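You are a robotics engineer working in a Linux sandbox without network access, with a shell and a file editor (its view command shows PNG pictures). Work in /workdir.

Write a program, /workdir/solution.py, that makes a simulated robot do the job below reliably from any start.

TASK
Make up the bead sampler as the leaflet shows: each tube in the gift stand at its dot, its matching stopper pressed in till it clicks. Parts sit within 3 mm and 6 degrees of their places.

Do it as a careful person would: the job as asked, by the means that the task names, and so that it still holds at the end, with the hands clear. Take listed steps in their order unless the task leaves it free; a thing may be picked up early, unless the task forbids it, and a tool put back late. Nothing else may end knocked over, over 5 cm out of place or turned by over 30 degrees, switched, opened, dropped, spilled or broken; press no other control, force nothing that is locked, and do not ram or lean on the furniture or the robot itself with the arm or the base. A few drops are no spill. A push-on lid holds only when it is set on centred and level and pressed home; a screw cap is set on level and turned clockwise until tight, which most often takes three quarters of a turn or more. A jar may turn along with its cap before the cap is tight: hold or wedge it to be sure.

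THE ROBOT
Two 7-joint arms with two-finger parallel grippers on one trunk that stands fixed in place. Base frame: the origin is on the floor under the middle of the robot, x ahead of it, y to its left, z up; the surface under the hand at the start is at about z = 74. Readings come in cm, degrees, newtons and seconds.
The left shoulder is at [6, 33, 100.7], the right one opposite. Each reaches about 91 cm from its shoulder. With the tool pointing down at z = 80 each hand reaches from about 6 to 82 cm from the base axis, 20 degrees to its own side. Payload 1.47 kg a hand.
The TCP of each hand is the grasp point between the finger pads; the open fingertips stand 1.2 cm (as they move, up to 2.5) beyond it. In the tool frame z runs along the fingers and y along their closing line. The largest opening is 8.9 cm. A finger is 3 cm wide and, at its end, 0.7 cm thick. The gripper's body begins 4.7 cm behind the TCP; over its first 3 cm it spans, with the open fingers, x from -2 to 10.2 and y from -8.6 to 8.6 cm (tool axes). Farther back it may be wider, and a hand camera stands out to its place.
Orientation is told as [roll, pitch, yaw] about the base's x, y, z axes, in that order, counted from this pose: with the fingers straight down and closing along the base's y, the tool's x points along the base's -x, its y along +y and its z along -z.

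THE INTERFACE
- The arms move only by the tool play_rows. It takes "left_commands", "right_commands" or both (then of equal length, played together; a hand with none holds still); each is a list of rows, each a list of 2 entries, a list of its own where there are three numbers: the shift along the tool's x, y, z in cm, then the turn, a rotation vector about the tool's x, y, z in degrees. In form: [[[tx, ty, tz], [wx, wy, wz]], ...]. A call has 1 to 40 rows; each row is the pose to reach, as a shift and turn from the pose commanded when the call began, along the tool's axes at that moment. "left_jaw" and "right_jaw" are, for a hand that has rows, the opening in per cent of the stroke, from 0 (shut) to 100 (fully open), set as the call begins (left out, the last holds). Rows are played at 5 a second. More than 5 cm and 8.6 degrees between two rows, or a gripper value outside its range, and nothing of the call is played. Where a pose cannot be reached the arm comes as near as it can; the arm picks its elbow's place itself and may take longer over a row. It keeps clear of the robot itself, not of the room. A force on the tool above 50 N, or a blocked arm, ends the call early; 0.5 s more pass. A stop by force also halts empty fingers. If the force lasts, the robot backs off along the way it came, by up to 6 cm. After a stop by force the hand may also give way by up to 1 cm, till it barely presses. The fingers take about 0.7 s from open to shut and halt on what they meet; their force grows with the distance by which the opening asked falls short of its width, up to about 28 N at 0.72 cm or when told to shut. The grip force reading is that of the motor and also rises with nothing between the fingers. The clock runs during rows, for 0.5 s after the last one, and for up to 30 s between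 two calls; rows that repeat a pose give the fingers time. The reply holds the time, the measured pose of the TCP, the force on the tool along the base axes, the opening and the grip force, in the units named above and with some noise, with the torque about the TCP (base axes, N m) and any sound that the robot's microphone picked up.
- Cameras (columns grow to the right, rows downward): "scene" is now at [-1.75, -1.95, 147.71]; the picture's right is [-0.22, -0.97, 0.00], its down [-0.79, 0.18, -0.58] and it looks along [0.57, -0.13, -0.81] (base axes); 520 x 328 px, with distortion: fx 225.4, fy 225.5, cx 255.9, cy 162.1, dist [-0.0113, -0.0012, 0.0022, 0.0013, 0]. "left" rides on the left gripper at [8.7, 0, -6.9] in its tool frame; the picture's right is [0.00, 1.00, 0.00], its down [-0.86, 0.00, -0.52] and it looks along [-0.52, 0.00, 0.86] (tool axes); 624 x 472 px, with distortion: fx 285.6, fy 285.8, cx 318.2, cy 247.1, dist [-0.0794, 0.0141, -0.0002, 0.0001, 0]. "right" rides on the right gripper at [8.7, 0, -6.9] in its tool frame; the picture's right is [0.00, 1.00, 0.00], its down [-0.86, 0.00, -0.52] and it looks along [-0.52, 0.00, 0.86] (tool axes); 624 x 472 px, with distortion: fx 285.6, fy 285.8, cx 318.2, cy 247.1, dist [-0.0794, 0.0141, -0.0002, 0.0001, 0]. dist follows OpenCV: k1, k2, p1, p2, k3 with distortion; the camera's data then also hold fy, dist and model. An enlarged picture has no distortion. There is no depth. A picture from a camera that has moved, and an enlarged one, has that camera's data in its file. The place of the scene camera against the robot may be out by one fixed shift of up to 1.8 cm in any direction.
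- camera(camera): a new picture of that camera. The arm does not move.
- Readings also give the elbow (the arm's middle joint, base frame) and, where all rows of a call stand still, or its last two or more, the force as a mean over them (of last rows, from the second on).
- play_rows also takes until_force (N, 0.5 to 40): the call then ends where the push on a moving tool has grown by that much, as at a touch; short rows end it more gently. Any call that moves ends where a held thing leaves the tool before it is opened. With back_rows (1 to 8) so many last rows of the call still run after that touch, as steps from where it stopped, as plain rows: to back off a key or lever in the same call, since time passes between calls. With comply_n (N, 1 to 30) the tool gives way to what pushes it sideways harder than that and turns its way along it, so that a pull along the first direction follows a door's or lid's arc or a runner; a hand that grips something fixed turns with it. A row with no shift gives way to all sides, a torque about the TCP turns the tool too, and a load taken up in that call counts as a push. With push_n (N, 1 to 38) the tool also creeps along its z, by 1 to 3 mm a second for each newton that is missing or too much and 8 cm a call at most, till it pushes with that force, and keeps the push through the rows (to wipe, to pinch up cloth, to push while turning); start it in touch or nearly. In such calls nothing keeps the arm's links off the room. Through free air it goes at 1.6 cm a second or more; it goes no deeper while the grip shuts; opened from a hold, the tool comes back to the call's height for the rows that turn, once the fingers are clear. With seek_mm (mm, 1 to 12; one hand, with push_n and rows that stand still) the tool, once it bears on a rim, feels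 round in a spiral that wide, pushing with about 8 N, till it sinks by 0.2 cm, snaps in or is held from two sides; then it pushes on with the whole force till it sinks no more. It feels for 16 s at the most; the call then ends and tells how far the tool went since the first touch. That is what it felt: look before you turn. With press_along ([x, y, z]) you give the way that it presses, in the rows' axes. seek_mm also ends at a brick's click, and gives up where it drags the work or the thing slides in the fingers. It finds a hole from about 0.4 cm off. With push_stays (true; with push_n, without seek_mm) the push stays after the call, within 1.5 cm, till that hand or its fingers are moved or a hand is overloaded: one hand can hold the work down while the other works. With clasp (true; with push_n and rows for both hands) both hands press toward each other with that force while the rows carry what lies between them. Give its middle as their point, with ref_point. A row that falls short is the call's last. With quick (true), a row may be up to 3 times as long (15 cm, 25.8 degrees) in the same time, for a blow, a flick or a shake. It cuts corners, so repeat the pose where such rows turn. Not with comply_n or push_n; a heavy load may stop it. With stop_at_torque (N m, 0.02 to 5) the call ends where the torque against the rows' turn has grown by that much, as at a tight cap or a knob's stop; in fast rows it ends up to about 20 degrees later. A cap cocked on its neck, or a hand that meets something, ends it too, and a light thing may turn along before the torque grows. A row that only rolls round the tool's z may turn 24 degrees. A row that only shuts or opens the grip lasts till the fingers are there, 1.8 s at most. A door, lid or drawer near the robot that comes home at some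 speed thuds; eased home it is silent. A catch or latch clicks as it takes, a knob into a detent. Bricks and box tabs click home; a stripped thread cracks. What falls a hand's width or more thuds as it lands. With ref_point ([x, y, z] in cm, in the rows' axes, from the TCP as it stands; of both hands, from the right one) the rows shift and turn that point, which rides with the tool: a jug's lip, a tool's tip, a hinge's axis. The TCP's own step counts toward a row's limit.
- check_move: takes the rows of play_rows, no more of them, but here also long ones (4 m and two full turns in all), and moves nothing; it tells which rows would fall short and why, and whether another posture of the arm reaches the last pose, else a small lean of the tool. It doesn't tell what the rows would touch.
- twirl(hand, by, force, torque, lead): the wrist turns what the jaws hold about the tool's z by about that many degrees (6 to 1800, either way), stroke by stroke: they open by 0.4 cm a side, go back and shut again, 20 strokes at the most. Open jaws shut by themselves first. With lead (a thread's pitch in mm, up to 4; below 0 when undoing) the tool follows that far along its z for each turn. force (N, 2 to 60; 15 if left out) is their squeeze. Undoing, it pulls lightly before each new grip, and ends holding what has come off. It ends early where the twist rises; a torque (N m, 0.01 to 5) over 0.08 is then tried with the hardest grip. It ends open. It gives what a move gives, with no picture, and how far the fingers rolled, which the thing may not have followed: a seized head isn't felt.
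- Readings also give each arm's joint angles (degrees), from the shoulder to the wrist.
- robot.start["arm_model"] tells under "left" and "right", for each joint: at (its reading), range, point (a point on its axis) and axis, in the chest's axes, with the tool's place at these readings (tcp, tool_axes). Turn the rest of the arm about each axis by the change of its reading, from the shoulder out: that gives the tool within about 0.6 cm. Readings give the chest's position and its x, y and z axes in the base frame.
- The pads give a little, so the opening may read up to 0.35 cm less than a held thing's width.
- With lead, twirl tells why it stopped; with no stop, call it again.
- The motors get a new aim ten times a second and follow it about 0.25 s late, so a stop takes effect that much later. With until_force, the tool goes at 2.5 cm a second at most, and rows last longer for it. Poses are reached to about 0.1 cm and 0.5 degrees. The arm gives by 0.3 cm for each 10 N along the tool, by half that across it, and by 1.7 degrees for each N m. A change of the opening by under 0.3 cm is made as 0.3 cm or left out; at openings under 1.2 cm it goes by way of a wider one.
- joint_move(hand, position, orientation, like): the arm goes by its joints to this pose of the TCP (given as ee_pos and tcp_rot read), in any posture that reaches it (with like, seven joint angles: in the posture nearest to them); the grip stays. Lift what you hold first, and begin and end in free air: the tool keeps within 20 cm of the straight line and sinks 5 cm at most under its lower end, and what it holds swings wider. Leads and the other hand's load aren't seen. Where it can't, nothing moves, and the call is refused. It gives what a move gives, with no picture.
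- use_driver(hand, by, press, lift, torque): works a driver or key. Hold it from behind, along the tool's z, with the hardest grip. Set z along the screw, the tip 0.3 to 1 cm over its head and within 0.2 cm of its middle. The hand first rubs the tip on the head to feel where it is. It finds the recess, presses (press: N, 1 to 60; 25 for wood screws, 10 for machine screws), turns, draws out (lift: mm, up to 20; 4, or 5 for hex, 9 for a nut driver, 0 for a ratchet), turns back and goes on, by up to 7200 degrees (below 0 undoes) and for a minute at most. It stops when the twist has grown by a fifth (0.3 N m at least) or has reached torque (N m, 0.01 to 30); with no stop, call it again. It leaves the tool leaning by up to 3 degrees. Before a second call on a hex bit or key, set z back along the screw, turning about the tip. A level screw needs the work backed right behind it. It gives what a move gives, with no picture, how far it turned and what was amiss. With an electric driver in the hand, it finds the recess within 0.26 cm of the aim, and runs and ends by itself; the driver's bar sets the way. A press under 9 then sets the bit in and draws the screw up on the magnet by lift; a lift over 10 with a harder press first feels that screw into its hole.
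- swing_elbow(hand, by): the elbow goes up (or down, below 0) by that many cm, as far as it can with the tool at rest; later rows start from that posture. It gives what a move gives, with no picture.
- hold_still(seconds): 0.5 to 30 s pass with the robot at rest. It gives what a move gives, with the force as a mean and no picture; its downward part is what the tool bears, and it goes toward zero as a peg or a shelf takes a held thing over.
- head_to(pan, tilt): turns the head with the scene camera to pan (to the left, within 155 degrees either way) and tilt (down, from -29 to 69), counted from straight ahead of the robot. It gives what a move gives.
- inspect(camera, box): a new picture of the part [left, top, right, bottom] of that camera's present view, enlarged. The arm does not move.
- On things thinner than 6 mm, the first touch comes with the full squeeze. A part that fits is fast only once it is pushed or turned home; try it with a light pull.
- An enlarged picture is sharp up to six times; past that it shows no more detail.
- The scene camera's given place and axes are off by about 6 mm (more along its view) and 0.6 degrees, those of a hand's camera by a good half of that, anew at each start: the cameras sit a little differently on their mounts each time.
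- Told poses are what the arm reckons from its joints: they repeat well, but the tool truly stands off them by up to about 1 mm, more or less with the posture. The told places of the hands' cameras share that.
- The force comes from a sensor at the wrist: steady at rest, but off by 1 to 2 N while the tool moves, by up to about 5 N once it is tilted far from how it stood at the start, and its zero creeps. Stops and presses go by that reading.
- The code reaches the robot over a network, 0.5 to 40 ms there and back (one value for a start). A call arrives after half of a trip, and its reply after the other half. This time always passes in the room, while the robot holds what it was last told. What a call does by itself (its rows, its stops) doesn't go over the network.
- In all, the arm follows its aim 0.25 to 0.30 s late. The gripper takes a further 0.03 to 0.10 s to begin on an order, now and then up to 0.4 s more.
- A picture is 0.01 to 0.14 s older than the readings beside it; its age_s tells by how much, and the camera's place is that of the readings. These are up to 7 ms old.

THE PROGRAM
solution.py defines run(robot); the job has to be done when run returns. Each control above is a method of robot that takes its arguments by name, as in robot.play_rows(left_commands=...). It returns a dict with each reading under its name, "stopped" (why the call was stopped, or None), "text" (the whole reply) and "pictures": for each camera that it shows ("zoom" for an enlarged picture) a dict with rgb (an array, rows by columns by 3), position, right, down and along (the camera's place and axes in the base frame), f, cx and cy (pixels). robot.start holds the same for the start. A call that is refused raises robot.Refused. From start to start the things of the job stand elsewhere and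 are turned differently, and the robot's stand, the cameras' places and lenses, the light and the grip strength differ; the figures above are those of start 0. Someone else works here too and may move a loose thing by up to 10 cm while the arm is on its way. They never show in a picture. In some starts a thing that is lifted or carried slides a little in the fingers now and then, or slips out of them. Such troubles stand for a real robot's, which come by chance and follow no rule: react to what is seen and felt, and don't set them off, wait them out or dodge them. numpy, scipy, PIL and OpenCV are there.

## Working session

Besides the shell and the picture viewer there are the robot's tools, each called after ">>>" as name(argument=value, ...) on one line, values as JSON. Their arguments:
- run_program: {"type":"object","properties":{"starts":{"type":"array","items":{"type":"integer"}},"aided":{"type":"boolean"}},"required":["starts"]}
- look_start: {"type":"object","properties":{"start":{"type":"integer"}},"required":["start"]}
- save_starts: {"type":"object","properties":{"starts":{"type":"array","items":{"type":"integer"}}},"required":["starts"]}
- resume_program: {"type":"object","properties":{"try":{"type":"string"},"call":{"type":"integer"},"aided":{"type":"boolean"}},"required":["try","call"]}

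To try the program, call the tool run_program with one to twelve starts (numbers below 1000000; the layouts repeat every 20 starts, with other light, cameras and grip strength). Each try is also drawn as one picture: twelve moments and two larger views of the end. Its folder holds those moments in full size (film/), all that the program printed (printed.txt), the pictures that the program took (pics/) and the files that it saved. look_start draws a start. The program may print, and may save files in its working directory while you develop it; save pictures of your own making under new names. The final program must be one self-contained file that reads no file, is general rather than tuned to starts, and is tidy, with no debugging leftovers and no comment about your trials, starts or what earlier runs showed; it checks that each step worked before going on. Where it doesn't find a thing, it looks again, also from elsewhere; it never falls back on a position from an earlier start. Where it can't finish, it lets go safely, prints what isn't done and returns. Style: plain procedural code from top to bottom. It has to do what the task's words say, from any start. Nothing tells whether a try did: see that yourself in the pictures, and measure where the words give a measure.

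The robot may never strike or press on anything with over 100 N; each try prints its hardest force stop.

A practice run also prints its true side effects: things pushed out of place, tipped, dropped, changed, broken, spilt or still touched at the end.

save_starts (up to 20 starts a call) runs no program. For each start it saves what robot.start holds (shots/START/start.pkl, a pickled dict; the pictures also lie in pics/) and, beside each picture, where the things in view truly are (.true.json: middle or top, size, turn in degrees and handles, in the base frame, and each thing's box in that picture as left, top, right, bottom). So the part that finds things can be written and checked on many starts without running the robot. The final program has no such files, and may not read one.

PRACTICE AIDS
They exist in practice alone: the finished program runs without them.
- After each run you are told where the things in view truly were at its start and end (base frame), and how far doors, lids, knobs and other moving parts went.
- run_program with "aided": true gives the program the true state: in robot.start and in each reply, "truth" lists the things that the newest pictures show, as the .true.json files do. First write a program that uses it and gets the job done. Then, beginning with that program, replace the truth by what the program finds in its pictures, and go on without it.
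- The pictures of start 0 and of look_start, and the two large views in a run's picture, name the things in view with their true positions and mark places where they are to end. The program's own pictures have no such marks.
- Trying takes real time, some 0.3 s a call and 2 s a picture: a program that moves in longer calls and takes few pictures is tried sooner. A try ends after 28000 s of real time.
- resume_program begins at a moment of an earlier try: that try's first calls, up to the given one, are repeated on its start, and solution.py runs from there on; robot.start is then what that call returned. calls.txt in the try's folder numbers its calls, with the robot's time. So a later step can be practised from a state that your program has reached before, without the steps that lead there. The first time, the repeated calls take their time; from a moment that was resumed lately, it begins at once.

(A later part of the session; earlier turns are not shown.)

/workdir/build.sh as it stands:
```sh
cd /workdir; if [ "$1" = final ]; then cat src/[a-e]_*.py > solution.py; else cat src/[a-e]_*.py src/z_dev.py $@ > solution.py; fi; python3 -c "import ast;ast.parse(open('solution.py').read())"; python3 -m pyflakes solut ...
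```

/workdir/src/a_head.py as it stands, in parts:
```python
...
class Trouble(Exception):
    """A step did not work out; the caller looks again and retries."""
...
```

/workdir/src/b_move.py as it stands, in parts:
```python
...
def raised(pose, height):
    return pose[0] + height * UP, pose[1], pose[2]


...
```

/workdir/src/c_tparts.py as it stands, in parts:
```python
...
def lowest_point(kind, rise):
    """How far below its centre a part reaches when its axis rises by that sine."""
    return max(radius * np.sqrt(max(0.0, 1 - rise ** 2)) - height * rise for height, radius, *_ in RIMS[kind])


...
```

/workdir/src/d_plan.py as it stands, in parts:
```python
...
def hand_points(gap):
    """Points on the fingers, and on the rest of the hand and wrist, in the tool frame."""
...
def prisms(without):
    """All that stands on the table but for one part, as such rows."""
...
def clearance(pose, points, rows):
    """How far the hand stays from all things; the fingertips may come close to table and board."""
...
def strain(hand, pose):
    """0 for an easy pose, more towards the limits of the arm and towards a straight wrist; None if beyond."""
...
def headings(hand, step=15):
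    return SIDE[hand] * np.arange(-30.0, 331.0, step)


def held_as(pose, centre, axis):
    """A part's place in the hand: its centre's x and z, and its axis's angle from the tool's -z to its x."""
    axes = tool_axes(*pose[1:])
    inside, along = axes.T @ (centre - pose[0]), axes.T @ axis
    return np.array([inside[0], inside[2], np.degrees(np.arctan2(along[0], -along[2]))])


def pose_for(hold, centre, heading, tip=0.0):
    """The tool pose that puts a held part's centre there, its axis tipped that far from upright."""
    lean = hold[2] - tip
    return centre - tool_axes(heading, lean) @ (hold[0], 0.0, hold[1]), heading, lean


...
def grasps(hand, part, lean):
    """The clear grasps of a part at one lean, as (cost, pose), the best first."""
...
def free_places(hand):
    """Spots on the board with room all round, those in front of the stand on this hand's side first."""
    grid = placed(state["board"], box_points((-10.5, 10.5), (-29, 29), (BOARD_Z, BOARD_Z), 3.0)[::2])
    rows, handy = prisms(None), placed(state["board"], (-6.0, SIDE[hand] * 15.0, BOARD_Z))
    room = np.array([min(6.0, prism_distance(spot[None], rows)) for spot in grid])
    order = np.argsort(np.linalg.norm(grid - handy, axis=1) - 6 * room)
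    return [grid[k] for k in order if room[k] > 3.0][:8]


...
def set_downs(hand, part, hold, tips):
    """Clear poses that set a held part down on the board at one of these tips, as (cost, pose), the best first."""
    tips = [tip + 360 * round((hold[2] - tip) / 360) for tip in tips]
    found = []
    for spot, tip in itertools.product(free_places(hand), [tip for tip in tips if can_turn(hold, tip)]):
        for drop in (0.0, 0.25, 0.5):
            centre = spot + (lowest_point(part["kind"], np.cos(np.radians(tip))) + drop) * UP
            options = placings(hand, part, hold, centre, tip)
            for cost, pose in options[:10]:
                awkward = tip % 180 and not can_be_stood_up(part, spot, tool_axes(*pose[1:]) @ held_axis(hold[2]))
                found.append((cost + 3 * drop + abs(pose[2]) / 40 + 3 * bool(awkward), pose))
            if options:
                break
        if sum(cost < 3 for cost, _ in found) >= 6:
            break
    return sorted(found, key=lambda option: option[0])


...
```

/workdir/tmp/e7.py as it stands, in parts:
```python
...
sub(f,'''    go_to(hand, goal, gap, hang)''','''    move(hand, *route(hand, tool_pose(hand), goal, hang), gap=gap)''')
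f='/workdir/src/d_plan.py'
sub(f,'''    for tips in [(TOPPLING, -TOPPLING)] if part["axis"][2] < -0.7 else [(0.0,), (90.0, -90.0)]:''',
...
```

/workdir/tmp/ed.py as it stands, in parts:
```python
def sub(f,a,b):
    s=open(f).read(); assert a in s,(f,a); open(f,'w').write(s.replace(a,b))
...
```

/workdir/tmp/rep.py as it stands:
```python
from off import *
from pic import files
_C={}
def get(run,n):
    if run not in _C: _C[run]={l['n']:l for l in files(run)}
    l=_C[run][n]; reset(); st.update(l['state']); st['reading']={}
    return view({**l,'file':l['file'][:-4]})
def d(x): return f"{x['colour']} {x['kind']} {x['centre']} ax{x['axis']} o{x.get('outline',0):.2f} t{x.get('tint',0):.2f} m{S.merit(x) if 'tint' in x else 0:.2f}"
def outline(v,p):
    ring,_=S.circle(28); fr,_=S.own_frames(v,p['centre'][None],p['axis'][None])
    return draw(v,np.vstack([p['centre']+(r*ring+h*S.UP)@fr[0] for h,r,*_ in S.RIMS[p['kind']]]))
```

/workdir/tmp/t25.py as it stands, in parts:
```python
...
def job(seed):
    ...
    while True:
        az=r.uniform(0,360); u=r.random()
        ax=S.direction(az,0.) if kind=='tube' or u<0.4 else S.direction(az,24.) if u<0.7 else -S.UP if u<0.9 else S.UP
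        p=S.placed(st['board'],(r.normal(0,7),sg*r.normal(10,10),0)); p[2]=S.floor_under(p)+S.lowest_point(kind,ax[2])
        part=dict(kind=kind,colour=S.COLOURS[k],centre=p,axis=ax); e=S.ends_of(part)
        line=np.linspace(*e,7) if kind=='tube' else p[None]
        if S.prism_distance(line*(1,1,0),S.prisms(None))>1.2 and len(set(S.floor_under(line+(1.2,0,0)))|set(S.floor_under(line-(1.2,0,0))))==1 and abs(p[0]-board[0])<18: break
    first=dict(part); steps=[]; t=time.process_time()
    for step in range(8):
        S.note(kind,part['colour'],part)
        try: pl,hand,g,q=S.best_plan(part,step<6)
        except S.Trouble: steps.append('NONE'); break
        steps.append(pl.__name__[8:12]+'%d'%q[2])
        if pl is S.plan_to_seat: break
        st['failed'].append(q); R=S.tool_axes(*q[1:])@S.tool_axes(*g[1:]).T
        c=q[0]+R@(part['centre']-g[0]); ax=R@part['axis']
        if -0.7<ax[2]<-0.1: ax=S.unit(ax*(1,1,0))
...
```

```bash
cd /workdir; cat src/c_tparts.py; cat src/z_dev.py; cat tmp/drop.py
```

```text
# ---------------------------------------------------------------- the parts in the pictures

def crosses(eye, points, body, shrink, reach):
    """Whether the sight lines to the points, taken reach times as far, meet a body round the z axis."""
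    way = points - eye
    ends = [(z - eye[..., 2]) / (way[..., 2] + 1e-9) for z in (body[0] + shrink, body[1] - shrink)]
    enter, leave = np.minimum(*ends), np.maximum(*ends).clip(None, reach)
    nearest = (-eye[..., 0] * way[..., 0] / (way[..., 0] ** 2 + way[..., 1] ** 2 + 1e-9)).clip(enter, leave)
    return (enter < leave) & (np.hypot(eye[..., 0] + nearest * way[..., 0], nearest * way[..., 1]) < body[2] - shrink)


def own_frames(view, centres, axes):
    """Per pose, axes with z along the part and x towards the camera, and the camera's place in them."""
    to_eye = view["position"] - centres
    sideways = np.cross(axes, to_eye + 1e-6)
    sideways /= np.linalg.norm(sideways, axis=-1, keepdims=True)
    frames = np.stack([np.cross(sideways, axes), sideways, axes], 1)
    return frames, np.einsum("nij,nj->ni", frames, to_eye)[:, None]


def wall_lines(eye, wall, count):
    """Points on the two lines that bound a cylinder as it is seen from the eye."""
    low, high, radius = wall
    cos = (radius / eye[..., 0]).clip(0, 1)
    side, z = np.repeat([1, -1], count), np.tile(np.linspace(low, high, 2 * count + 1)[1::2], 2)
    return np.stack(np.broadcast_arrays(radius * cos, side * radius * np.sqrt(1 - cos ** 2), z), -1)


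def hidden_below(point):
    """The height up to which a part at that point is hidden in the stand or in a holder."""
    if distance_across(point, placed(state["stand"], stand_marks()[0][len(ROW):])) < 1.5:
        return STAND_Z
    return HOLDER_Z if distance_across(point, holders()) < 1.5 else 0.0


def outline_fit(view, part, centres, axes, blur, doubt=4):
    """Per pose, how well the picture's edges follow the part's rims and walls.

    With more doubt, a pose gains more from each further stretch of outline that it explains."""
    frames, eye = own_frames(view, centres, axes)
    ring, around = circle(28)
    pieces = []
    for height, radius, *slopes in RIMS[part["kind"]]:
        points = np.tile(radius * ring + height * UP, (len(centres), 1, 1))
        facing = [((eye - points) * (np.cos(slope) * ring + np.sin(slope) * UP)).sum(-1) > 0
                  for slope in np.radians(slopes)]
        pieces.append((points, around + 0 * points, facing[0] | facing[1]))
    for wall in WALLS[part["kind"]]:
        points = wall_lines(eye, wall, int(2 + 1.5 * (wall[1] - wall[0])))
        pieces.append((points, UP + 0 * points, points[..., 1] != 0))
    points, tangents, shown = (np.concatenate(column, 1) for column in zip(*pieces))
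    for body in BODIES[part["kind"]]:
        shown &= ~crosses(eye, points, body, 0.07, 1.0)
    if part["kind"] == "tube":
        shown &= (points[..., 2] > COLLAR[0] - 1.0) | ~crosses(eye, points, COLLAR, -0.12, 1.0)
    points = centres[:, None] + points @ frames
    weights = shown * (points[..., 2] > hidden_below(centres[0])) * sample(view["free"], project(view, points))
    edges = np.tanh(edge_fit(view, points, tangents @ frames, blur) / 0.35)
    return (weights * edges).sum(1) / (weights.sum(1) + doubt)


def colour_fit(view, part, centres, axes, blur):
    """Per pose, how much more of the colour lies within the part's coloured body than round it."""
    frames, eye = own_frames(view, centres, axes)
    tints = colour_map(view, part["kind"], part["colour"], min(blur, 0.2) * pixels_per_cm(view, centres[0]))
    ring, _ = circle(10)
    means = []
    for margin in (-0.12 - min(blur, 0.3) / 2, 0.2 + blur):
        bodies = [(low - margin, high + margin, radius + margin) for low, high, radius in BODIES[part["kind"]]]
        points = [wall_lines(eye, body, int(1 + body[1] - body[0])) for body in bodies]
        points += [np.tile(body[2] * ring + z * UP, (len(centres), 1, 1)) for body in bodies for z in body[:2]]
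        points = np.concatenate(points, 1)
        in_room = centres[:, None] + points @ frames
        pixels = project(view, in_room)
        weights = (in_room[..., 2] > hidden_below(centres[0])) * sample(view["free"], pixels)
        for body in bodies if margin > 0 else ():
            weights *= ~crosses(eye, points, body, 0.03, 9.0)
        means.append((weights * sample(tints, pixels)).sum(1) / (weights.sum(1) + 1))
    return means[0] - means[1]


def ends_of(part):
    return [part["centre"] + end * HALF[part["kind"]] * part["axis"] for end in (-1, 1)]


def hidden_share(eye, part):
    """How much of the part lies behind other things, as seen from the eye."""
    rows, steps = prisms((part["kind"], part["colour"])), np.linspace(1.2, 12.0, 22)[:, None]
    points = [point for point in np.linspace(*ends_of(part), 4) if point[2] > hidden_below(point) + 0.5]
    return np.mean([ramp(prism_distance(point + steps * unit(eye - point), rows), 0.8, -0.4) for point in points] or [1.0])


def showing(views, part):
    """The four steepest views among those that have the freest sight of the part."""
    views = [view for view in views if sample(view["free"], project(view, part["centre"][None]))[0] > 0.99]
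    shares = [hidden_share(view["position"], part) for view in views]
    views = [view for view, share in zip(views, shares) if share < min(shares) + 0.3]
    return sorted(views, key=lambda view: unit(part["centre"] - view["position"])[2])[:4]


def direction(azimuth, elevation):
    azimuth, elevation = np.radians(azimuth), np.radians(elevation)
    return np.stack([np.cos(azimuth) * np.cos(elevation), np.sin(azimuth) * np.cos(elevation), np.sin(elevation)], -1)


def refit(views, part, shift, lift=0.05, swing=3.0, tilt=None):
    """The part at the pose that fits the views best, about that far from its present one.

    Its "outline" and "tint" tell how well its edges and its colour fit there."""
    axis = part["axis"]
    guess = np.r_[part["centre"], np.degrees([np.arctan2(axis[1], axis[0]), np.arcsin(axis[2])])]
    lying = abs(axis[2]) < 0.995
    tilt = tilt or min(swing, 12 / HALF[part["kind"]])
    spread = np.array([shift, shift, lift, swing * lying, tilt * lying]) + 1e-3

    def fits(tries, blur):
        pose = tries[:, :3], direction(tries[:, 3], tries[:, 4])
        return [sum(fit(view, part, *pose, blur) for view in views) / len(views) for fit in (outline_fit, colour_fit)]

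    def score(tries, blur):
        outline, tint = fits(tries, blur)
        return outline + (0.5 + 2 * blur) * tint - 0.004 * (((tries - guess) / spread) ** 2)[:, [2, 4]].sum(1)

    best, _ = search(score, guess, spread, blur=max(0.12, shift / 2), rounds=10, count=200 if swing * lying > 20 else 100)
    outline, tint = fits(best[None], 0.04)
    return {**part, "centre": best[:3], "axis": direction(*best[3:]) if lying else axis,
            "outline": outline[0], "tint": tint[0]}


def lowest_point(kind, rise):
    """How far below its centre a part reaches when its axis rises by that sine."""
    return max(radius * np.sqrt(max(0.0, 1 - rise ** 2)) - height * rise for height, radius, *_ in RIMS[kind])


def leaflet_distance(points):
    own, height = own_place(state["leaflet"], points), points[:, 2] - TABLE_Z
    return np.max([LEAFLET_SLOPE * height - own[:, 0], abs(own[:, 1]) - LEAFLET_HALF, height - LEAFLET_HEIGHT], 0)


def plausibility(part):
    """1 for a pose at which the part can rest; less where it would be sunk into something, or afloat."""
    centre = part["centre"][None]
    sunk = floor_under(centre)[0] + lowest_point(part["kind"], part["axis"][2]) - centre[0, 2]
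    beside = min(prism_distance(centre, np.array(fixtures())), leaflet_distance(centre)[0])
    support = prism_distance(np.array(ends_of(part)), prisms((part["kind"], part["colour"])))
    return ramp(sunk, 1.4, 0.4) * ramp(beside, -0.5, 0.0) * max(ramp(sunk, -2.0, -1.0), ramp(support, 2.5, 1.5))


def merit(part):
    """How sure the sighting of a part is: about 1 for a clear one."""
    seen = max(0.0, part["outline"] - 0.2) * max(0.0, part["tint"]) ** 0.5
    return seen * plausibility(part) / CLEAR_SIGHTING[part["kind"]]


def likelihood(part):
    """The merit, with a little more for a part that stands upright."""
    return merit(part) + 0.08 * (part["axis"][2] == 1)


def own_place(pose, points):
    """The x and y of points in a thing's own frame."""
    return (points[..., :2] - pose[:2]) @ turn("z", pose[2])[:2, :2]


def floor_under(points):
    """The height of the board or the table under the points."""
    return np.where((abs(own_place(state["board"], points)) < BOARD_HALF).all(-1), BOARD_Z, TABLE_Z)


def end_for_end(part):
    """The part the other way round, with its coloured body at the same place."""
    low, high, _ = BODIES[part["kind"]][0]
    return {**part, "centre": part["centre"] + (low + high) * part["axis"], "axis": -part["axis"]}


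def levels_near(point):
    """The heights of all that a part near the point may rest on, the lowest first."""
    tops = {row[6] for row in fixtures() if prism_distance(point[None] * (1, 1, 0), np.array([row])) < 0.8}
    return [float(floor_under(point))] + sorted(tops)


def body_middle(views, kind, colour, near):
    """The middle of the largest body of this colour on which the views agree, over that point."""
    across = np.arange(-3.2, 3.3, 0.4)
    grid = np.stack(np.meshgrid(near[0] + across, near[1] + across, np.arange(TABLE_Z, MOUTH_Z + 3, 0.4)), -1)
    inside = np.prod([0.1 + sample(colour_map(view, kind, colour, 2.0), project(view, grid)) for view in views], 0)
    return grid.reshape(-1, 3)[gaussian_filter(inside, 2.0, mode="constant").argmax()]


def resting_fits(views, part, shift):
    """Fits of a part that stands or lies on something level near its centre."""
    kind, near = part["kind"], part["centre"]
    postures = [UP, direction(0.0, 0.0), direction(180.0, 0.0)]
    if kind == "stopper":
        postures = [UP] + [direction(azimuth, 10.0) for azimuth in (0.0, 120.0, 240.0)]
    for level, axis in itertools.product(levels_near(near), postures):
        lying = axis[2] < 0.9
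        centre = np.r_[near[:2], level + (WIDTH[kind] / 2 if lying else HALF[kind])]
        yield refit(views, {**part, "centre": centre, "axis": axis}, shift + (lying and kind == "tube"), 0.6, 50.0)


def perched_fits(views, part):
    """Fits of a part that may lean any way, at any height over its centre."""
    middle = body_middle(views, part["kind"], part["colour"], part["centre"])
    low, high, _ = BODIES[part["kind"]][0]
    for elevation, azimuth in itertools.product((60.0, 5.0), (0.0, 120.0, 240.0)):
        axis = direction(azimuth, elevation)
        yield refit(views, {**part, "centre": middle - (low + high) / 2 * axis, "axis": axis}, 0.5, 0.6, 45.0, 18.0)


def either_way(views, part):
    """The likelier of a fitted part and the same part turned end for end."""
    if part["kind"] == "tube" and part["axis"][2] > 0.5:
        return part
    return max(part, refit(views, end_for_end(part), 0.3, 0.4, 10.0), key=likelihood)


def identify(views, part, shift, enough):
    """The likeliest fit of a part near its centre, whatever its posture; a fit that is good enough ends the search."""
    fits = []
    for fit in itertools.chain(resting_fits(views, part, shift), perched_fits(views, part)):
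        fits.append(either_way(views, fit) if merit(fit) > 0.25 else fit)
        if likelihood(fits[-1]) > enough:
            break
    return max(fits, key=likelihood)


def turned_every_way(views, part):
    """The likeliest fit of a part whose place is known better than its axis."""
    axes = [direction(azimuth, elevation) for azimuth in range(0, 360, 45) for elevation in (-55, -15, 20, 55)]
    return max(part, *(refit(views, {**part, "axis": axis}, 0.3, 0.3, 20.0, 15.0) for axis in axes), key=likelihood)


def spots(views, kind, colour):
    """Points over the table at which the views agree on a patch of this colour, the likeliest first."""
    grid = placed(state["board"], box_points(*TABLE_SPAN, (0, 0), 0.6)[::2])
    grid[:, 2] = floor_under(grid)
    grid = grid[leaflet_distance(grid) > 0.7]
    over_stand = grid[(abs(own_place(state["stand"], grid)) < (5.0, 13.0)).all(1)]
    grid = np.vstack([grid + 1.2 * UP, grid + 3.8 * UP] + [over_stand + height * UP for height in (6.4, 8.8)])
    pixels = [project(view, grid) for view in views]
    seen = 0.6 + sum(sample(view["free"], at) for view, at in zip(views, pixels))
    tints = [sample(colour_map(view, kind, colour, 4.0) - colour_map(view, kind, colour, 16.0), at) / seen
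             for view, at in zip(views, pixels)]
    found = []
    while len(found) < 7 and sum(tints).max() > 0.06:
        best = sum(tints).argmax()
        found.append(grid[best])
        for view, at, tint in zip(views, pixels, tints):
            tint[np.linalg.norm(at - at[best], axis=1) < 2.0 * pixels_per_cm(view, grid[best])] = 0
    return found


def body_line(part):
    """Points along the axis of a part's coloured body."""
    return part["centre"] + np.linspace(*BODIES[part["kind"]][0][:2], 5)[:, None] * part["axis"]


def search_views(views, kind, colour, ruled_out=()):
    """The best sighting of a part in wide views, away from the things that look like it; or None."""
    others = [dot_of(colour), *ruled_out, *(holders() - 0.5 * UP if kind == "stopper" else ())]
    for key, part in state["parts"].items():
        others += list(body_line(part)) if key[1] == colour and key[0] != kind else []

    def is_new(points):
        return np.linalg.norm(np.atleast_2d(points)[:, None] - others, axis=-1).min() > 1.6

    best = None
    for spot in filter(is_new, spots(views, kind, colour)):
        probe = {"kind": kind, "colour": colour, "centre": spot, "axis": UP}
        if showing(views, probe):
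            part = identify(showing(views, probe), probe, 0.6, 0.7)
            if is_new(body_line(part)) and merit(part) > (merit(best) if best else 0.25):
                best = part
                if merit(best) > 0.7:
                    break
    return best


def distance_across(points, others):
    """The least level distance between two sets of points."""
    return np.linalg.norm((np.atleast_2d(points)[:, None] - np.array(others))[..., :2], axis=-1).min()


def seen_end_on(part, hold):
    """Whether a held tube points at the hand's camera, so that its collar hides much of it."""
    return part["kind"] == "tube" and 27 < hold[2] < 62


def fit_hold(view, part, hold):
    """The part as it is seen between the fingers, where it may have slid down or swung about the closing line."""
    view = {**view, "free": np.ones_like(view["free"]), "tint of": None}
    position, axes = view["tool"]
    grip, down = GRIP_AT[part["kind"]], -axes.T @ UP
    pivot = np.array([hold[0], 0.0, hold[1]]) + grip * held_axis(hold[2])
    ways, spread = np.array([down, np.cross(down, (0, 1, 0)), (0, 1, 0)]), np.array([0.4, 0.1, 0.12, 3.0])
    doubt = 200 if seen_end_on(part, hold) else 4

    def pose(tries):
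        along = held_axis(hold[2] + tries[:, 3])
        return position + (pivot + tries[:, :3] @ ways - grip * along) @ axes.T, along @ axes.T

    def score(tries, blur):
        outline, tint = outline_fit(view, part, *pose(tries), blur, doubt), colour_fit(view, part, *pose(tries), blur)
        return (1 + doubt / 100) * outline + (0.1 + 2 * blur) * tint - 0.004 * ((tries / spread) ** 2).sum(1)

    best, _ = search(score, np.zeros(4), spread, blur=0.12, count=250)
    centres, along = pose(best[None])
    outline, tint = (fit(view, part, centres, along, 0.04)[0] for fit in (outline_fit, colour_fit))
    return {**part, "centre": centres[0], "axis": along[0], "outline": outline, "tint": tint}


def held_axis(angle):
    return np.stack([np.sin(np.radians(angle)), 0 * angle, -np.cos(np.radians(angle))], -1)


def fit_hole(view, guess):
    """The middle of the stand's hole near the guess, or None."""
    ring, tangents = circle(40)

    def fits(shifts, blur):
        return edge_fit(view, guess + HOLE_RADIUS * ring + shifts[..., None, :] @ np.eye(2, 3), tangents, blur)

    shift, _ = search(lambda shifts, blur: np.tanh(fits(shifts, blur) / 0.35).mean(-1), (0, 0), (0.25, 0.25),
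                      blur=0.12, rounds=9, count=120)
    inside, outside = (np.median(sample(blurred(view["rgb"][..., 0], 1.0), project(view, guess + (*shift, 0) + radius * ring)))
                       for radius in (HOLE_RADIUS - 0.2, HOLE_RADIUS + 0.2))
    if np.percentile(fits(shift, 0.02), 35) > EDGE_SEEN and inside < 0.8 * outside and np.linalg.norm(shift) < 0.8:
        return guess + (*shift, 0)
    return None


# ---- DEV
import time as _t, pickle as _p, traceback as _tb
np.set_printoptions(precision=2, suppress=True, linewidth=200)
_N=[0]; _T={}; _LOG=[]; _J=[]
def _d(x):
    if isinstance(x,dict) and 'kind' in x: return f"{x['colour']} {x['kind']} {x['centre']} ax{x['axis']} o{x.get('outline',0):.2f} t{x.get('tint',0):.2f} m{merit(x) if 'tint' in x else 0:.2f}"
    if isinstance(x,tuple): return '('+', '.join(_d(y) for y in x)+')'
    if isinstance(x,float): return '%.2f'%x
    return str(x)
_call=call
def call(name,**a):
    r=_call(name,**a); _N[0]+=1
    t=r.get('truth') or []
    for x in (t['things'] if isinstance(t,dict) else t):
        if isinstance(x,dict) and 'name' in x: _T[x['name']]=(x.get('centre'),x.get('tilt'))
    h='left' if 'left_commands' in a or a.get('hand')=='left' else 'right'
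    if name in('play_rows','joint_move','swing_elbow'): _J.append('#%d %s %s n%d %s j%s e%s F%s g%.2f'%(_N[0],name[:5],h,len(a.get(h+'_commands',[])),_d(tool_pose(h)),np.round(read(h,'joint angles')),np.round(read(h,'elbow')),read(h,'wrist_force'),read(h,'finger_gap')))
    if name=='check_move': _J.append('#%d check %s'%(_N[0],r['text'][:300].replace('\n',' ')))
    if r.get('stopped') and 'until_force' not in a: print('      #%d stop'%_N[0],name,r['stopped'])
    if 'heard' in r.get('text','') : print('      #%d'%_N[0],r['text'][r['text'].index('heard'):][:60].replace('\n',' '))
    return r
_mv=make_view
def make_view(camera,picture):
    v=_mv(camera,picture); v['n']=_N[0]
    _LOG.append(dict(n=_N[0],hand=camera,frame=v.get('tool'),gap=float(read(camera,'finger_gap')) if camera in SIDE else 0,by=[f.name for f in _tb.extract_stack()[-5:-1]],
        state={k:_p.loads(_p.dumps(state[k])) for k in state if k not in('robot','reading')}))
    return v
def _wrap(name,show):
    f=globals()[name]
    def g(*a,**k):
        t=_t.process_time(); r=f(*a,**k); s=show(r,*a)
        if s is not None: print('  #%d %.0fs %s'%(_N[0],state['reading']['time'],name),s,'[%.1f]'%(_t.process_time()-t))
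        return r
    globals()[name]=g
import sys as _s
_wrap('find_workplace',lambda r:(state['board'],state['leaflet']))
_wrap('find_stand',lambda r,v:(state['stand'],''.join(c[0] for c in state['order'])))
_wrap('calibrate',lambda r,h,v:(state['mount'][h],state['stand']))
_wrap('search_views',lambda r,*a:_d(r))
_wrap('look_into',lambda r,p:_d(r)+(' TRUE %s'%(_T.get(p['colour']+(' bead tube' if p['kind']=='tube' else ' stopper')),) if _T else ''))
_wrap('closest_fit',lambda r,*a:None if merit(r)>0.6 else _d(r))
_wrap('refit',lambda r,*a:_s._getframe(3).f_code.co_name+' '+_d(r) if _s._getframe(3).f_code.co_name in('pick_up','see_opening','seat_part','check_work') else None)
_wrap('fit_hold',lambda r,v,p,h:f"{h} -> {held_as(tool_pose(v['camera']),r['centre'],r['axis'])} y{(r['centre']-v['tool'][0])@v['tool'][1][:,1]:.2f} o{r['outline']:.2f}")
_wrap('see_opening',lambda r,v,p,f:_d(None if r is None else r-seat_of(p)))
_wrap('plan_to_seat',lambda r,p:_d(r))
_wrap('plan_to_turn',lambda r,p:_d(r))
_wrap('plan_by_ends',lambda r,p:_d(r))
_wrap('lower',lambda r,h,g,*a:f"{r} {read(h,'ee_pos')-g[0]} F{read(h,'wrist_force')}")
_wrap('press',lambda r,h,*a:f"{r} {read(h,'ee_pos')} F{read(h,'wrist_force')}")
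_A=[]
def _rec(name):
    f=globals()[name]
    def g(v,*a):
        r=f(v,*a); _A.append((name,_s._getframe(1).f_code.co_name,[x['n'] for x in v] if isinstance(v,list) else v['n'],a,r)); return r
    globals()[name]=g
for _n in('refit','fit_hold','fit_hole'): _rec(_n)
import resource as _res
_run=run
def run(robot):
    try: _run(robot)
    except Exception: print(_tb.format_exc()); raise
    finally: _p.dump(_LOG,open('log.pkl','wb')); _p.dump(_A,open('fits.pkl','wb')); open('joints.txt','w').write('\n'.join(_J))
    print('cpu %.0f mem %d'%(_t.process_time(),_res.getrusage(0).ru_maxrss/1000)); print(' '*3000)
_move=move
def move(hand,*goals,**k):
    a=tool_pose(hand); j=read(hand,'joint angles')
    try: return _move(hand,*goals,**k)
    except Trouble:
        print('      #%d MOVE'%_N[0],_d(a),j,'->',[_d(g) for g in goals],'got',_d(tool_pose(hand)),read(hand,'tcp_rot'),read(hand,'joint angles'),read(hand,'elbow'),state['reading'].get('text','')[:200].split('time')[0]); raise

_go=travel; _DR={}
def travel(hand,goal,gap=None,hang=0.0):
    p=state['held']
    if p and _s._getframe(1).f_code.co_name=='take_aim':
        key=p['kind'],p['colour']
        if 'rng' not in _DR: _DR['rng']=np.random.default_rng(int(state['robot'].start['pictures']['scene']['rgb'].sum()))
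        rng=_DR['rng']
        if key not in _DR:
            _DR[key]=1
            if rng.random()<0.45:
                a=tool_pose(hand); way=route(hand,a,goal,hang); poses=[]
                for s,e in zip([a]+way,way): poses+=between(s,e,1.0,5.0)
                k=int(len(poses)*(0.15+0.85*rng.random()**0.7))
                if rng.random()<0.15: k=len(poses)-1
                pre=[w for w in way if any(np.allclose(w[0],q[0]) and abs(w[1]-q[1])+abs(w[2]-q[2])<1e-6 for q in poses[:k])]
                move(hand,*pre,poses[k])
                print('DROP',key,in_hand(hand)['centre'])
                play(hand,STILL*3,4.0); play(hand,STILL*4,0.0)
                raise Trouble('test drop')
    return _go(hand,goal,gap,hang)
```

```bash
cd /workdir/tmp; cat t25.out; pgrep -af t25
```

```text
BAD 1 (45, -7) stopper [ -1.93 -22.94  76.25] [-0. -0. -1.] ['turn0', 'turn0', 'turn0', 'turn0', 'turn0', 'turn0', 'turn0', 'turn0'] 160s
BAD 0 (45, -2) stopper [ 0.29 13.25 76.25] [-0. -0. -1.] ['turn0', 'turn0', 'turn0', 'turn0', 'turn0', 'turn0', 'turn0', 'turn0'] 179s
ok 3 (55, -2) stopper [-3.97 -5.47 76.25] [-0. -0. -1.] ['turn62', 'turn65', 'seat0'] 19s
ok 4 (55, 3) stopper [ 7.71 -6.7  76.25] [0. 0. 1.] ['seat0'] 6s
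ok 5 (55, -12) stopper [ 11.44 -12.73  76.4 ] [0.96 0.28 0.  ] ['turn5', 'turn65', 'seat0'] 5s
ok 6 (60, -7) stopper [  9.46 -16.54  76.36] [-0.61 -0.68  0.41] ['turn51', 'seat0'] 4s
```

```bash
cd /workdir/tmp; pkill -f t25.py; cat > t26.py <<'E'
import t25
from t25 import *
def scene(seed):
    out={}
    bp=S.best_plan
    def stop(part,p): out['part']=part; raise S.Trouble()
    S.best_plan=stop; t25.job(seed); S.best_plan=bp
    return out['part']
if __name__=='__main__':
  for seed in (0,1):
    part=scene(seed); print(part, st['board'])
    for hand in S.SIDE:
        print(hand,[np.round(p[:2]) for p in S.free_places(hand)])
        for lean in S.LEANS:
            g=S.grasps(hand,part,lean)
            if g:
                hold=S.held_as(g[0][1],part['centre'],part['axis']); t=time.time()
                sd=S.set_downs(hand,part,hold,(108,-108))
                print(lean,len(g),'%.2f'%g[0][0],g[0][1][1],hold,len(sd),sd[:1],'%.1f'%(time.time()-t))
E
OMP_NUM_THREADS=1 timeout 500 python3 t26.py
```

```text
{'kind': 'stopper', 'colour': 'blue', 'centre': array([45.29, 11.25, 76.25]), 'axis': array([-0., -0., -1.])} [45. -2.  0.]
left [array([37., 12.]), array([37., 10.]), array([34., 12.]), array([34., 15.]), array([34., 10.]), array([37.,  7.]), array([34., 18.]), array([34.,  7.])]
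-5.0 4 3.30 270.0 [ -0.39   1.75 175.  ] 0 [] 0.0
0.0 7 2.42 270.0 [ -0.7    1.75 180.  ] 0 [] 0.0
5.0 4 3.46 270.0 [  -0.66    1.75 -175.  ] 0 [] 0.0
10.0 2 4.54 270.0 [  -0.62    1.76 -170.  ] 0 [] 0.0
15.0 1 5.76 285.0 [  -0.58    1.77 -165.  ] 0 [] 0.0
right [array([ 37., -16.]), array([ 40., -19.]), array([ 37., -19.]), array([ 37., -14.]), array([ 42., -19.]), array([ 34., -16.]), array([ 34., -19.]), array([ 40., -22.])]
-5.0 4 3.00 -90.0 [ -0.39   1.75 175.  ] 0 [] 0.0
0.0 7 2.12 -90.0 [ -0.7    1.75 180.  ] 0 [] 0.0
5.0 4 3.16 -90.0 [  -0.66    1.75 -175.  ] 0 [] 0.0
10.0 2 4.17 -90.0 [  -0.62    1.76 -170.  ] 0 [] 0.0
15.0 1 4.84 -75.0 [  -0.58    1.77 -165.  ] 0 [] 0.0
{'kind': 'stopper', 'colour': 'yellow', 'centre': array([ 43.07, -29.94,  76.25]), 'axis': array([-0., -0., -1.])} [45. -7.  0.]
left [array([37.,  8.]), array([37.,  5.]), array([34.,  8.]), array([34., 10.]), array([34.,  5.]), array([37.,  2.]), array([34., 13.]), array([34.,  2.])]
-20.0 6 5.60 -15.0 [  0.55   1.78 160.  ] 0 [] 0.3
-15.0 4 4.58 -15.0 [  0.58   1.77 165.  ] 0 [] 0.3
10.0 6 3.88 120.0 [  -0.27    1.76 -170.  ] 0 [] 0.0
15.0 7 4.01 120.0 [  -0.58    1.77 -165.  ] 0 [] 0.0
20.0 8 4.90 120.0 [  -0.55    1.78 -160.  ] 0 [] 0.0
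right [array([ 37., -22.]), array([ 37., -24.]), array([ 37., -19.]), array([ 34., -22.]), array([ 34., -24.]), array([ 34., -19.]), array([ 37., -16.]), array([ 34., -27.])]
-20.0 19 4.84 -75.0 [  0.55   1.78 160.  ] 0 [] 0.3
-15.0 19 3.43 -75.0 [  0.58   1.77 165.  ] 0 [] 0.2
-10.0 60 1.93 -75.0 [  0.62   1.76 170.  ] 0 [] 0.2
-5.0 53 0.82 -75.0 [ -0.04   1.75 175.  ] 0 [] 0.0
0.0 54 0.51 -75.0 [  0.     1.75 180.  ] 0 [] 0.0
5.0 69 0.82 -75.0 [   0.04    1.75 -175.  ] 0 [] 0.0
10.0 48 1.93 -75.0 [  -0.62    1.76 -170.  ] 0 [] 0.0
15.0 15 3.43 -75.0 [  -0.58    1.77 -165.  ] 0 [] 0.0
20.0 15 4.85 -90.0 [  -0.55    1.78 -160.  ] 0 [] 0.0
```

```bash
cd /workdir/tmp; cat > t27.py <<'E'
from t26 import *
part=scene(1); hand='right'
g=S.grasps(hand,part,-10.)[0][1]; hold=S.held_as(g,part['centre'],part['axis']); print(hold)
pts=S.hand_points(3.3); rows=S.prisms(('stopper',part['colour']))
for hold in (hold,np.array([0,1.8,170.])):
 for spot in [(37,-22),(34,-22),(42,-25),(50,-25),(55,-22),(55,-35)]:
  for drop in (0,0.5):
    c=np.r_[spot,S.BOARD_Z+S.lowest_point('stopper',np.cos(np.radians(108)))+drop]
    o=[]
    for h in S.headings(hand,30):
        p=S.pose_for(hold,c,h,108); s1=S.strain(hand,p); s2=S.strain(hand,S.raised(p,S.CLEAR_Z+6-p[0][2]))
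        o.append('%d:%s/%s/%.1f'%(h,'-' if s1 is None else '%.1f'%s1,'-' if s2 is None else '%.1f'%s2,S.clearance(p,pts,rows)))
    print(spot,drop,' '.join(o))
E
OMP_NUM_THREADS=1 timeout 500 python3 t27.py
```

```text
[  0.62   1.76 170.  ]
(37, -22) 0 30:-/-/-4.8 0:-/-/-4.8 -30:-/0.9/-4.8 -60:-/0.6/-4.8 -90:-/0.4/-4.8 -120:-/0.1/-4.8 -150:-/-/-4.8 -180:-/-/-4.8 -210:-/0.1/-4.8 -240:-/0.4/-4.8 -270:-/0.7/-4.8 -300:-/-/-4.8 -330:-/-/-4.8
(37, -22) 0.5 30:-/-/-1.9 0:-/-/-1.8 -30:-/0.9/-1.8 -60:-/0.6/-1.8 -90:-/0.4/-1.8 -120:-/0.1/-1.8 -150:-/-/-1.8 -180:-/-/-1.8 -210:-/0.1/-1.8 -240:-/0.4/-1.8 -270:-/0.7/-1.8 -300:-/-/-1.8 -330:-/-/-1.9
(34, -22) 0 30:-/-/-4.8 0:-/-/-4.8 -30:-/0.9/-4.8 -60:-/0.7/-4.8 -90:-/0.4/-4.8 -120:-/-/-4.8 -150:-/-/-4.8 -180:-/-/-4.8 -210:-/0.1/-4.8 -240:-/0.5/-4.8 -270:-/0.8/-4.8 -300:-/-/-4.8 -330:-/-/-4.8
(34, -22) 0.5 30:-/-/-1.8 0:-/-/-1.8 -30:-/0.9/-1.8 -60:-/0.7/-1.8 -90:-/0.4/-1.8 -120:-/-/-1.8 -150:-/-/-1.8 -180:-/-/-1.8 -210:-/0.1/-1.8 -240:-/0.5/-1.8 -270:-/0.8/-1.8 -300:-/-/-1.8 -330:-/-/-1.8
(42, -25) 0 30:-/-/-4.8 0:-/-/-4.8 -30:-/0.9/-4.8 -60:1.0/0.6/-4.8 -90:-/0.4/-4.8 -120:-/0.2/-4.8 -150:-/-/-4.8 -180:-/-/-4.8 -210:-/0.2/-4.8 -240:-/0.3/-4.8 -270:1.0/0.5/-4.8 -300:-/0.8/-4.8 -330:-/-/-4.8
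(42, -25) 0.5 30:-/-/-2.4 0:-/-/-4.0 -30:-/0.9/-1.8 -60:1.0/0.6/-1.8 -90:-/0.4/-1.8 -120:-/0.2/-1.8 -150:-/-/-1.8 -180:-/-/-1.8 -210:-/0.2/-1.8 -240:-/0.3/-1.8 -270:1.0/0.5/-1.8 -300:-/0.8/-1.9 -330:-/-/-2.4
(50, -25) 0 30:-/-/-10.5 0:-/-/-12.2 -30:1.4/-/-4.8 -60:0.7/0.4/-4.8 -90:0.8/0.2/-4.8 -120:-/0.3/-4.8 -150:-/-/-4.8 -180:-/-/-4.8 -210:-/0.7/-4.8 -240:0.9/0.2/-4.8 -270:0.7/0.3/-4.8 -300:0.9/0.6/-4.8 -330:-/-/-10.5
(50, -25) 0.5 30:-/-/-10.4 0:-/-/-12.0 -30:1.3/-/-2.6 -60:0.7/0.4/-1.8 -90:0.8/0.2/-1.8 -120:-/0.3/-1.8 -150:-/-/-1.8 -180:-/-/-1.8 -210:-/0.7/-1.8 -240:0.8/0.2/-1.8 -270:0.7/0.3/-1.8 -300:0.8/0.6/-1.8 -330:-/-/-10.4
(55, -22) 0 30:-/-/-14.9 0:-/-/-14.9 -30:-/-/-6.7 -60:0.6/0.2/-4.8 -90:0.6/0.1/-4.8 -120:1.8/0.4/-4.8 -150:-/-/-4.8 -180:-/-/-4.8 -210:-/0.6/-4.8 -240:0.7/0.1/-4.8 -270:0.6/0.2/-4.8 -300:-/-/-6.1 -330:-/-/-14.9
(55, -22) 0.5 30:-/-/-14.4 0:-/-/-14.4 -30:-/-/-6.7 -60:0.5/0.2/-1.8 -90:0.6/0.1/-1.8 -120:1.7/0.4/-1.8 -150:-/-/-1.8 -180:-/-/-1.8 -210:-/0.6/-1.8 -240:0.6/0.1/-1.9 -270:0.5/0.2/-1.8 -300:-/-/-6.0 -330:-/-/-14.4
(55, -35) 0 30:-/-/-13.0 0:-/-/-4.8 -30:-/-/-4.8 -60:1.0/0.7/-4.8 -90:0.6/0.2/-4.8 -120:1.0/0.1/-4.8 -150:-/1.2/-4.8 -180:-/-/-4.8 -210:-/-/-4.8 -240:1.2/0.1/-4.8 -270:0.6/0.2/-4.8 -300:0.6/0.3/-6.1 -330:-/-/-13.0
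(55, -35) 0.5 30:-/-/-12.9 0:-/-/-4.0 -30:-/-/-1.8 -60:0.9/0.7/-1.8 -90:0.6/0.2/-2.7 -120:1.0/0.1/-1.8 -150:-/1.2/-1.8 -180:-/-/-1.8 -210:-/-/-1.8 -240:1.2/0.1/-1.8 -270:0.6/0.2/-1.8 -300:0.6/0.3/-6.0 -330:-/-/-12.9
(37, -22) 0 30:-/-/-1.8 0:-/-/-1.4 -30:-/0.9/-1.4 -60:-/0.6/-1.4 -90:-/0.4/-1.4 -120:-/0.1/-1.4 -150:-/-/-1.4 -180:-/-/-1.4 -210:-/0.1/-1.4 -240:-/0.4/-1.4 -270:-/0.7/-1.4 -300:-/-/-1.4 -330:-/-/-1.8
(37, -22) 0.5 30:-/-/-1.6 0:-/-/0.2 -30:-/0.9/0.6 -60:-/0.6/0.9 -90:-/0.4/1.4 -120:-/0.1/1.4 -150:-/-/1.6 -180:-/-/1.6 -210:-/0.1/1.6 -240:-/0.4/1.4 -270:-/0.7/1.4 -300:-/-/-0.5 -330:-/-/-1.6
(34, -22) 0 30:-/-/-1.4 0:-/-/-1.4 -30:-/0.9/-1.4 -60:-/0.7/-1.4 -90:-/0.4/-1.4 -120:-/-/-1.4 -150:-/-/-1.4 -180:-/-/-1.4 -210:-/0.1/-1.4 -240:-/0.5/-1.4 -270:-/0.8/-1.4 -300:-/-/-1.4 -330:-/-/-1.4
(34, -22) 0.5 30:-/-/-0.8 0:-/-/0.2 -30:-/0.9/1.4 -60:-/0.7/1.4 -90:-/0.4/1.4 -120:-/-/1.5 -150:-/-/1.6 -180:-/-/1.6 -210:-/0.1/1.6 -240:-/0.5/1.5 -270:-/0.8/1.4 -300:-/-/-0.4 -330:-/-/-0.8
(42, -25) 0 30:-/-/-2.1 0:-/-/-3.7 -30:-/0.9/-1.4 -60:1.0/0.6/-1.4 -90:-/0.4/-1.4 -120:-/0.2/-1.4 -150:-/-/-1.4 -180:-/-/-1.4 -210:-/0.3/-1.4 -240:-/0.3/-1.4 -270:1.0/0.5/-1.4 -300:-/0.8/-1.9 -330:-/-/-2.1
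(42, -25) 0.5 30:-/-/-1.9 0:-/-/-3.5 -30:-/0.9/0.6 -60:0.9/0.6/1.4 -90:1.0/0.4/-0.4 -120:-/0.2/1.4 -150:-/-/1.4 -180:-/-/1.4 -210:-/0.3/1.4 -240:-/0.3/0.9 -270:0.9/0.5/-0.5 -300:-/0.8/-1.9 -330:-/-/-1.9
(50, -25) 0 30:-/-/-10.1 0:-/-/-11.7 -30:1.3/1.1/-2.5 -60:0.7/0.4/-1.4 -90:0.8/0.2/-1.4 -120:-/0.3/-1.4 -150:-/-/-1.4 -180:-/-/-1.4 -210:-/0.7/-1.4 -240:0.8/0.2/-1.4 -270:0.7/0.3/-1.4 -300:0.8/0.6/-1.4 -330:-/-/-10.1
(50, -25) 0.5 30:-/-/-9.9 0:-/-/-11.5 -30:1.3/1.1/-2.4 -60:0.7/0.4/-0.0 -90:0.8/0.2/0.5 -120:-/0.3/0.1 -150:-/-/1.4 -180:-/-/1.2 -210:-/0.7/-0.5 -240:0.8/0.2/-0.9 -270:0.7/0.3/-1.4 -300:0.8/0.6/-0.6 -330:-/-/-9.9
(55, -22) 0 30:-/-/-14.4 0:-/-/-14.4 -30:-/-/-6.9 -60:0.5/0.2/-1.4 -90:0.6/0.1/-1.4 -120:1.7/0.4/-1.4 -150:-/-/-1.4 -180:-/-/-1.4 -210:-/0.6/-1.4 -240:0.6/0.1/-2.0 -270:0.5/0.2/-1.4 -300:-/-/-5.8 -330:-/-/-14.4
(55, -22) 0.5 30:-/-/-13.9 0:-/-/-13.9 -30:-/-/-6.9 -60:0.5/0.2/-1.0 -90:0.6/0.1/-0.5 -120:1.7/0.4/0.3 -150:-/-/-0.4 -180:-/-/-1.0 -210:-/0.6/-0.9 -240:0.6/0.1/-1.9 -270:0.5/0.2/-0.4 -300:-/-/-5.6 -330:-/-/-13.9
(55, -35) 0 30:-/-/-12.6 0:-/-/-4.0 -30:-/-/-1.4 -60:0.9/0.6/-1.4 -90:0.6/0.2/-2.4 -120:1.0/0.1/-1.4 -150:-/-/-1.4 -180:-/-/-1.4 -210:-/-/-1.4 -240:1.2/0.1/-1.4 -270:0.6/0.2/-1.4 -300:0.6/0.3/-5.8 -330:-/-/-12.6
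(55, -35) 0.5 30:-/-/-12.4 0:-/-/-4.0 -30:-/-/1.1 -60:0.9/0.6/-0.8 -90:0.6/0.2/-2.4 -120:0.9/0.1/-0.8 -150:-/-/1.4 -180:-/-/-0.4 -210:-/-/1.4 -240:1.2/0.1/0.5 -270:0.6/0.2/-0.4 -300:0.6/0.3/-5.6 -330:-/-/-12.4
```

```bash
cd /workdir/tmp; cat ed.py; cat > e8.py <<'E'
from ed import *
sub('d_plan.py','''    """Spots on the board with room all round, those in front of the stand on this hand's side first."""''','''    """Spots spread over the board with room all round, those in front of the stand on this hand's side first."""''')
sub('d_plan.py','''    order = np.argsort(np.linalg.norm(grid - handy, axis=1) - 6 * room)
    return [grid[k] for k in order if room[k] > 3.0][:8]
''','''    found = []
    for k in np.argsort(np.linalg.norm(grid - handy, axis=1) - 6 * room):
        if room[k] > 3.0 and all(np.linalg.norm(grid[k] - spot) > 4.5 for spot in found):
            found.append(grid[k])
    return found[:12]
''')
sub('d_plan.py','for drop in (0.0, 0.25, 0.5):','for drop in (0.0, 0.25, 0.5, 1.0):')
E
python3 e8.py; cd ..; sh build.sh; cd tmp; OMP_NUM_THREADS=1 nohup python3 t25.py 'range(160)' > t25.out 2>&1 &
sleep 420; cat /workdir/tmp/t25.out
```

```text
def sub(f,a,b):
    s=open(f).read(); assert a in s,(f,a); open(f,'w').write(s.replace(a,b))
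def cut(f,a,b,new):
    s=open(f).read(); i=s.index(a); j=s.index(b,i) if b else len(s); open(f,'w').write(s[:i]+new+s[j:])
BAD 1 (45, -7) stopper [ -1.93 -22.94  76.25] [-0. -0. -1.] ['turn0', 'turn0', 'turn0', 'turn0', 'turn0', 'turn0', 'turn0', 'turn0'] 149s
BAD 0 (45, -2) stopper [ 0.29 13.25 76.25] [-0. -0. -1.] ['turn0', 'turn0', 'turn0', 'turn0', 'turn0', 'turn0', 'turn0', 'turn0'] 167s
ok 3 (55, -2) stopper [-3.97 -5.47 76.25] [-0. -0. -1.] ['turn62', 'turn65', 'seat0'] 18s
ok 4 (55, 3) stopper [ 7.71 -6.7  76.25] [0. 0. 1.] ['seat0'] 6s
ok 5 (55, -12) stopper [ 11.44 -12.73  76.4 ] [0.96 0.28 0.  ] ['turn5', 'turn65', 'seat0'] 4s
ok 6 (60, -7) stopper [  9.46 -16.54  76.36] [-0.61 -0.68  0.41] ['turn51', 'seat0'] 3s
BAD 2 (50, -12) stopper [-17.09 -28.    75.05] [-0. -0. -1.] ['turn0', 'turn0', 'turn0', 'turn0', 'turn0', 'turn0', 'turn0', 'turn0'] 135s
ok 8 (45, -2) tube [ 8.88 -0.72 76.31] [-0.02  1.    0.  ] ['ends5', 'seat65'] 4s
ok 9 (45, -7) tube [-5.33  0.3  76.31] [-0.71 -0.7   0.  ] ['seat65'] 1s
ok 10 (50, -12) tube [-8.18 -6.82 76.31] [-0.05 -1.    0.  ] ['seat65'] 1s
BAD 11 (55, -2) tube [ 2.69 17.17 76.31] [-0.17  0.99  0.  ] ['NONE'] 2s
ok 12 (55, 3) tube [-12.27   2.66  76.31] [-0.36 -0.93  0.  ] ['seat65'] 1s
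ok 13 (55, -12) tube [-6.22  8.89 76.31] [-0.91  0.43  0.  ] ['turn40', 'seat65'] 7s
ok 14 (60, -7) tube [11.34  6.99 76.31] [0.51 0.86 0.  ] ['turn25', 'seat65'] 3s
ok 15 (65, -7) tube [-9.8  -6.47 76.31] [-0.97 -0.25  0.  ] ['seat65'] 0s
BAD 7 (65, -7) stopper [-6.23 -5.45 76.25] [-0. -0. -1.] ['turn0', 'turn0', 'turn0', 'turn0', 'turn0', 'turn0', 'turn0', 'turn0'] 136s
BAD 17 (45, -7) stopper [-0.36 12.77 76.4 ] [-0.09 -1.    0.  ] ['NONE'] 3s
ok 18 (50, -12) stopper [ -7.75 -30.14  76.4 ] [-0.2  -0.98  0.  ] ['turn60', 'seat0'] 3sTraceback (most recent call last):
  File "/workdir/tmp/e8.py", line 2, in <module>
    sub('d_plan.py','''    """Spots on the board with room all round, those in front of the stand on this hand's side first."""''','''    """Spots spread over the board with room all round, those in front of the stand on this hand's side first."""''')
    ~~~^^^^^^^^^^^^^^^^^^^^^^^^^^^^^^^^^^^^^^^^^^^^^^^^^^^^^^^^^^^^^^^^^^^^^^^^^^^^^^^^^^^^^^^^^^^^^^^^^^^^^^^^^^^^^^^^^^^^^^^^^^^^^^^^^^^^^^^^^^^^^^^^^^^^^^^^^^^^^^^^^^^^^^^^^^^^^^^^^^^^^^^^^^^^^^^^^^^^^^^^^^^^^^^^^^^^^^^^^^^^^^^^^^^^^^^^^^^^^^^^^^^^
  File "/workdir/tmp/ed.py", line 2, in sub
    s=open(f).read(); assert a in s,(f,a); open(f,'w').write(s.replace(a,b))
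      ~~~~^^^
FileNotFoundError: [Errno 2] No such file or directory: 'd_plan.py'
```

```bash
cd /workdir/tmp; pkill -f t25.py; sed -i "s#'d_plan.py'#'../src/d_plan.py'#" e8.py; python3 e8.py && (cd ..; sh build.sh); sed -i 's/for step in range(8):/for step in range(4):/' t25.py; OMP_NUM_THREADS=1 timeout 550 python3 t25.py '[0,1,2,7,11,17]'
```

```text
ok 1 (45, -7) stopper [ -1.93 -22.94  76.25] [-0. -0. -1.] ['turn62', 'turn65', 'seat0'] 20s
ok 2 (50, -12) stopper [-17.09 -28.    75.05] [-0. -0. -1.] ['turn62', 'turn65', 'seat0'] 18s
BAD 0 (45, -2) stopper [ 0.29 13.25 76.25] [-0. -0. -1.] ['turn0', 'turn62', 'turn65', 'seat0'] 44s
BAD 11 (55, -2) tube [ 2.69 17.17 76.31] [-0.17  0.99  0.  ] ['NONE'] 2s
BAD 17 (45, -7) stopper [-0.36 12.77 76.4 ] [-0.09 -1.    0.  ] ['NONE'] 3s
ok 7 (65, -7) stopper [-6.23 -5.45 76.25] [-0. -0. -1.] ['turn62', 'turn65', 'seat0'] 21s
Counter({('stopper', 3, 'seat'): 3, ('stopper', 4, 'seat'): 1, ('tube', 1, 'NONE'): 1, ('stopper', 1, 'NONE'): 1}) 18.040596446
```

```bash
cd /workdir/tmp; sed -i 's/for step in range(4):/for step in range(5):/' t25.py; OMP_NUM_THREADS=1 timeout 570 python3 t25.py 'range(18,200)' > t25.out; grep -c ok t25.out; grep -v '^ok' t25.out
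```

```text
168
BAD 23 (65, -7) stopper [16.44 -6.93 75.16] [-0.37 -0.84  0.41] ['NONE'] 1s
BAD 26 (50, -12) tube [-0.28 14.76 76.31] [ 0.88 -0.47  0.  ] ['NONE'] 2s
BAD 49 (45, -7) stopper [ -0.11 -34.39  75.05] [-0. -0. -1.] ['NONE'] 12s
BAD 55 (65, -7) stopper [10.15  2.44 76.4 ] [ 0.69 -0.73  0.  ] ['NONE'] 1s
BAD 106 (50, -12) tube [-0.38 15.22 76.31] [0.83 0.55 0.  ] ['NONE'] 2s
BAD 108 (55, 3) tube [ 7.14 35.3  75.11] [-0.94 -0.34  0.  ] ['NONE'] 1s
BAD 102 (60, -7) stopper [ 8.35  9.42 76.25] [-0. -0. -1.] ['turn5', 'turn62', 'turn65', 'seat0'] 33s
BAD 125 (55, -12) tube [-3.69 16.24 76.31] [-0.69  0.72  0.  ] ['NONE'] 2s
BAD 133 (55, -12) stopper [  7.87 -10.23  76.36] [ 0.64 -0.65  0.41] ['NONE'] 2s
BAD 136 (45, -2) tube [ 2.25 22.32 76.31] [-0.18  0.98  0.  ] ['NONE'] 2s
BAD 143 (65, -7) tube [-1.73 14.16 76.31] [-0.45 -0.89  0.  ] ['NONE'] 2s
BAD 165 (55, -12) stopper [-3.24 12.52 76.4 ] [0.74 0.68 0.  ] ['ends5', 'turn0', 'turn65', 'seat0'] 10s
BAD 171 (55, -2) tube [-0.24 15.17 76.31] [-0.85  0.52  0.  ] ['NONE'] 2s
BAD 196 (55, 3) stopper [-3.02 -4.77 76.36] [ 0.44 -0.8   0.41] ['NONE'] 3s
Counter({('stopper', 2, 'seat'): 41, ('tube', 1, 'seat'): 41, ('stopper', 3, 'seat'): 40, ('tube', 2, 'seat'): 33, ('tube', 1, 'NONE'): 7, ('tube', 3, 'seat'): 7, ('stopper', 1, 'seat'): 6, ('stopper', 1, 'NONE'): 5, ('stopper', 4, 'seat'): 2}) 5.821705944478023
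```

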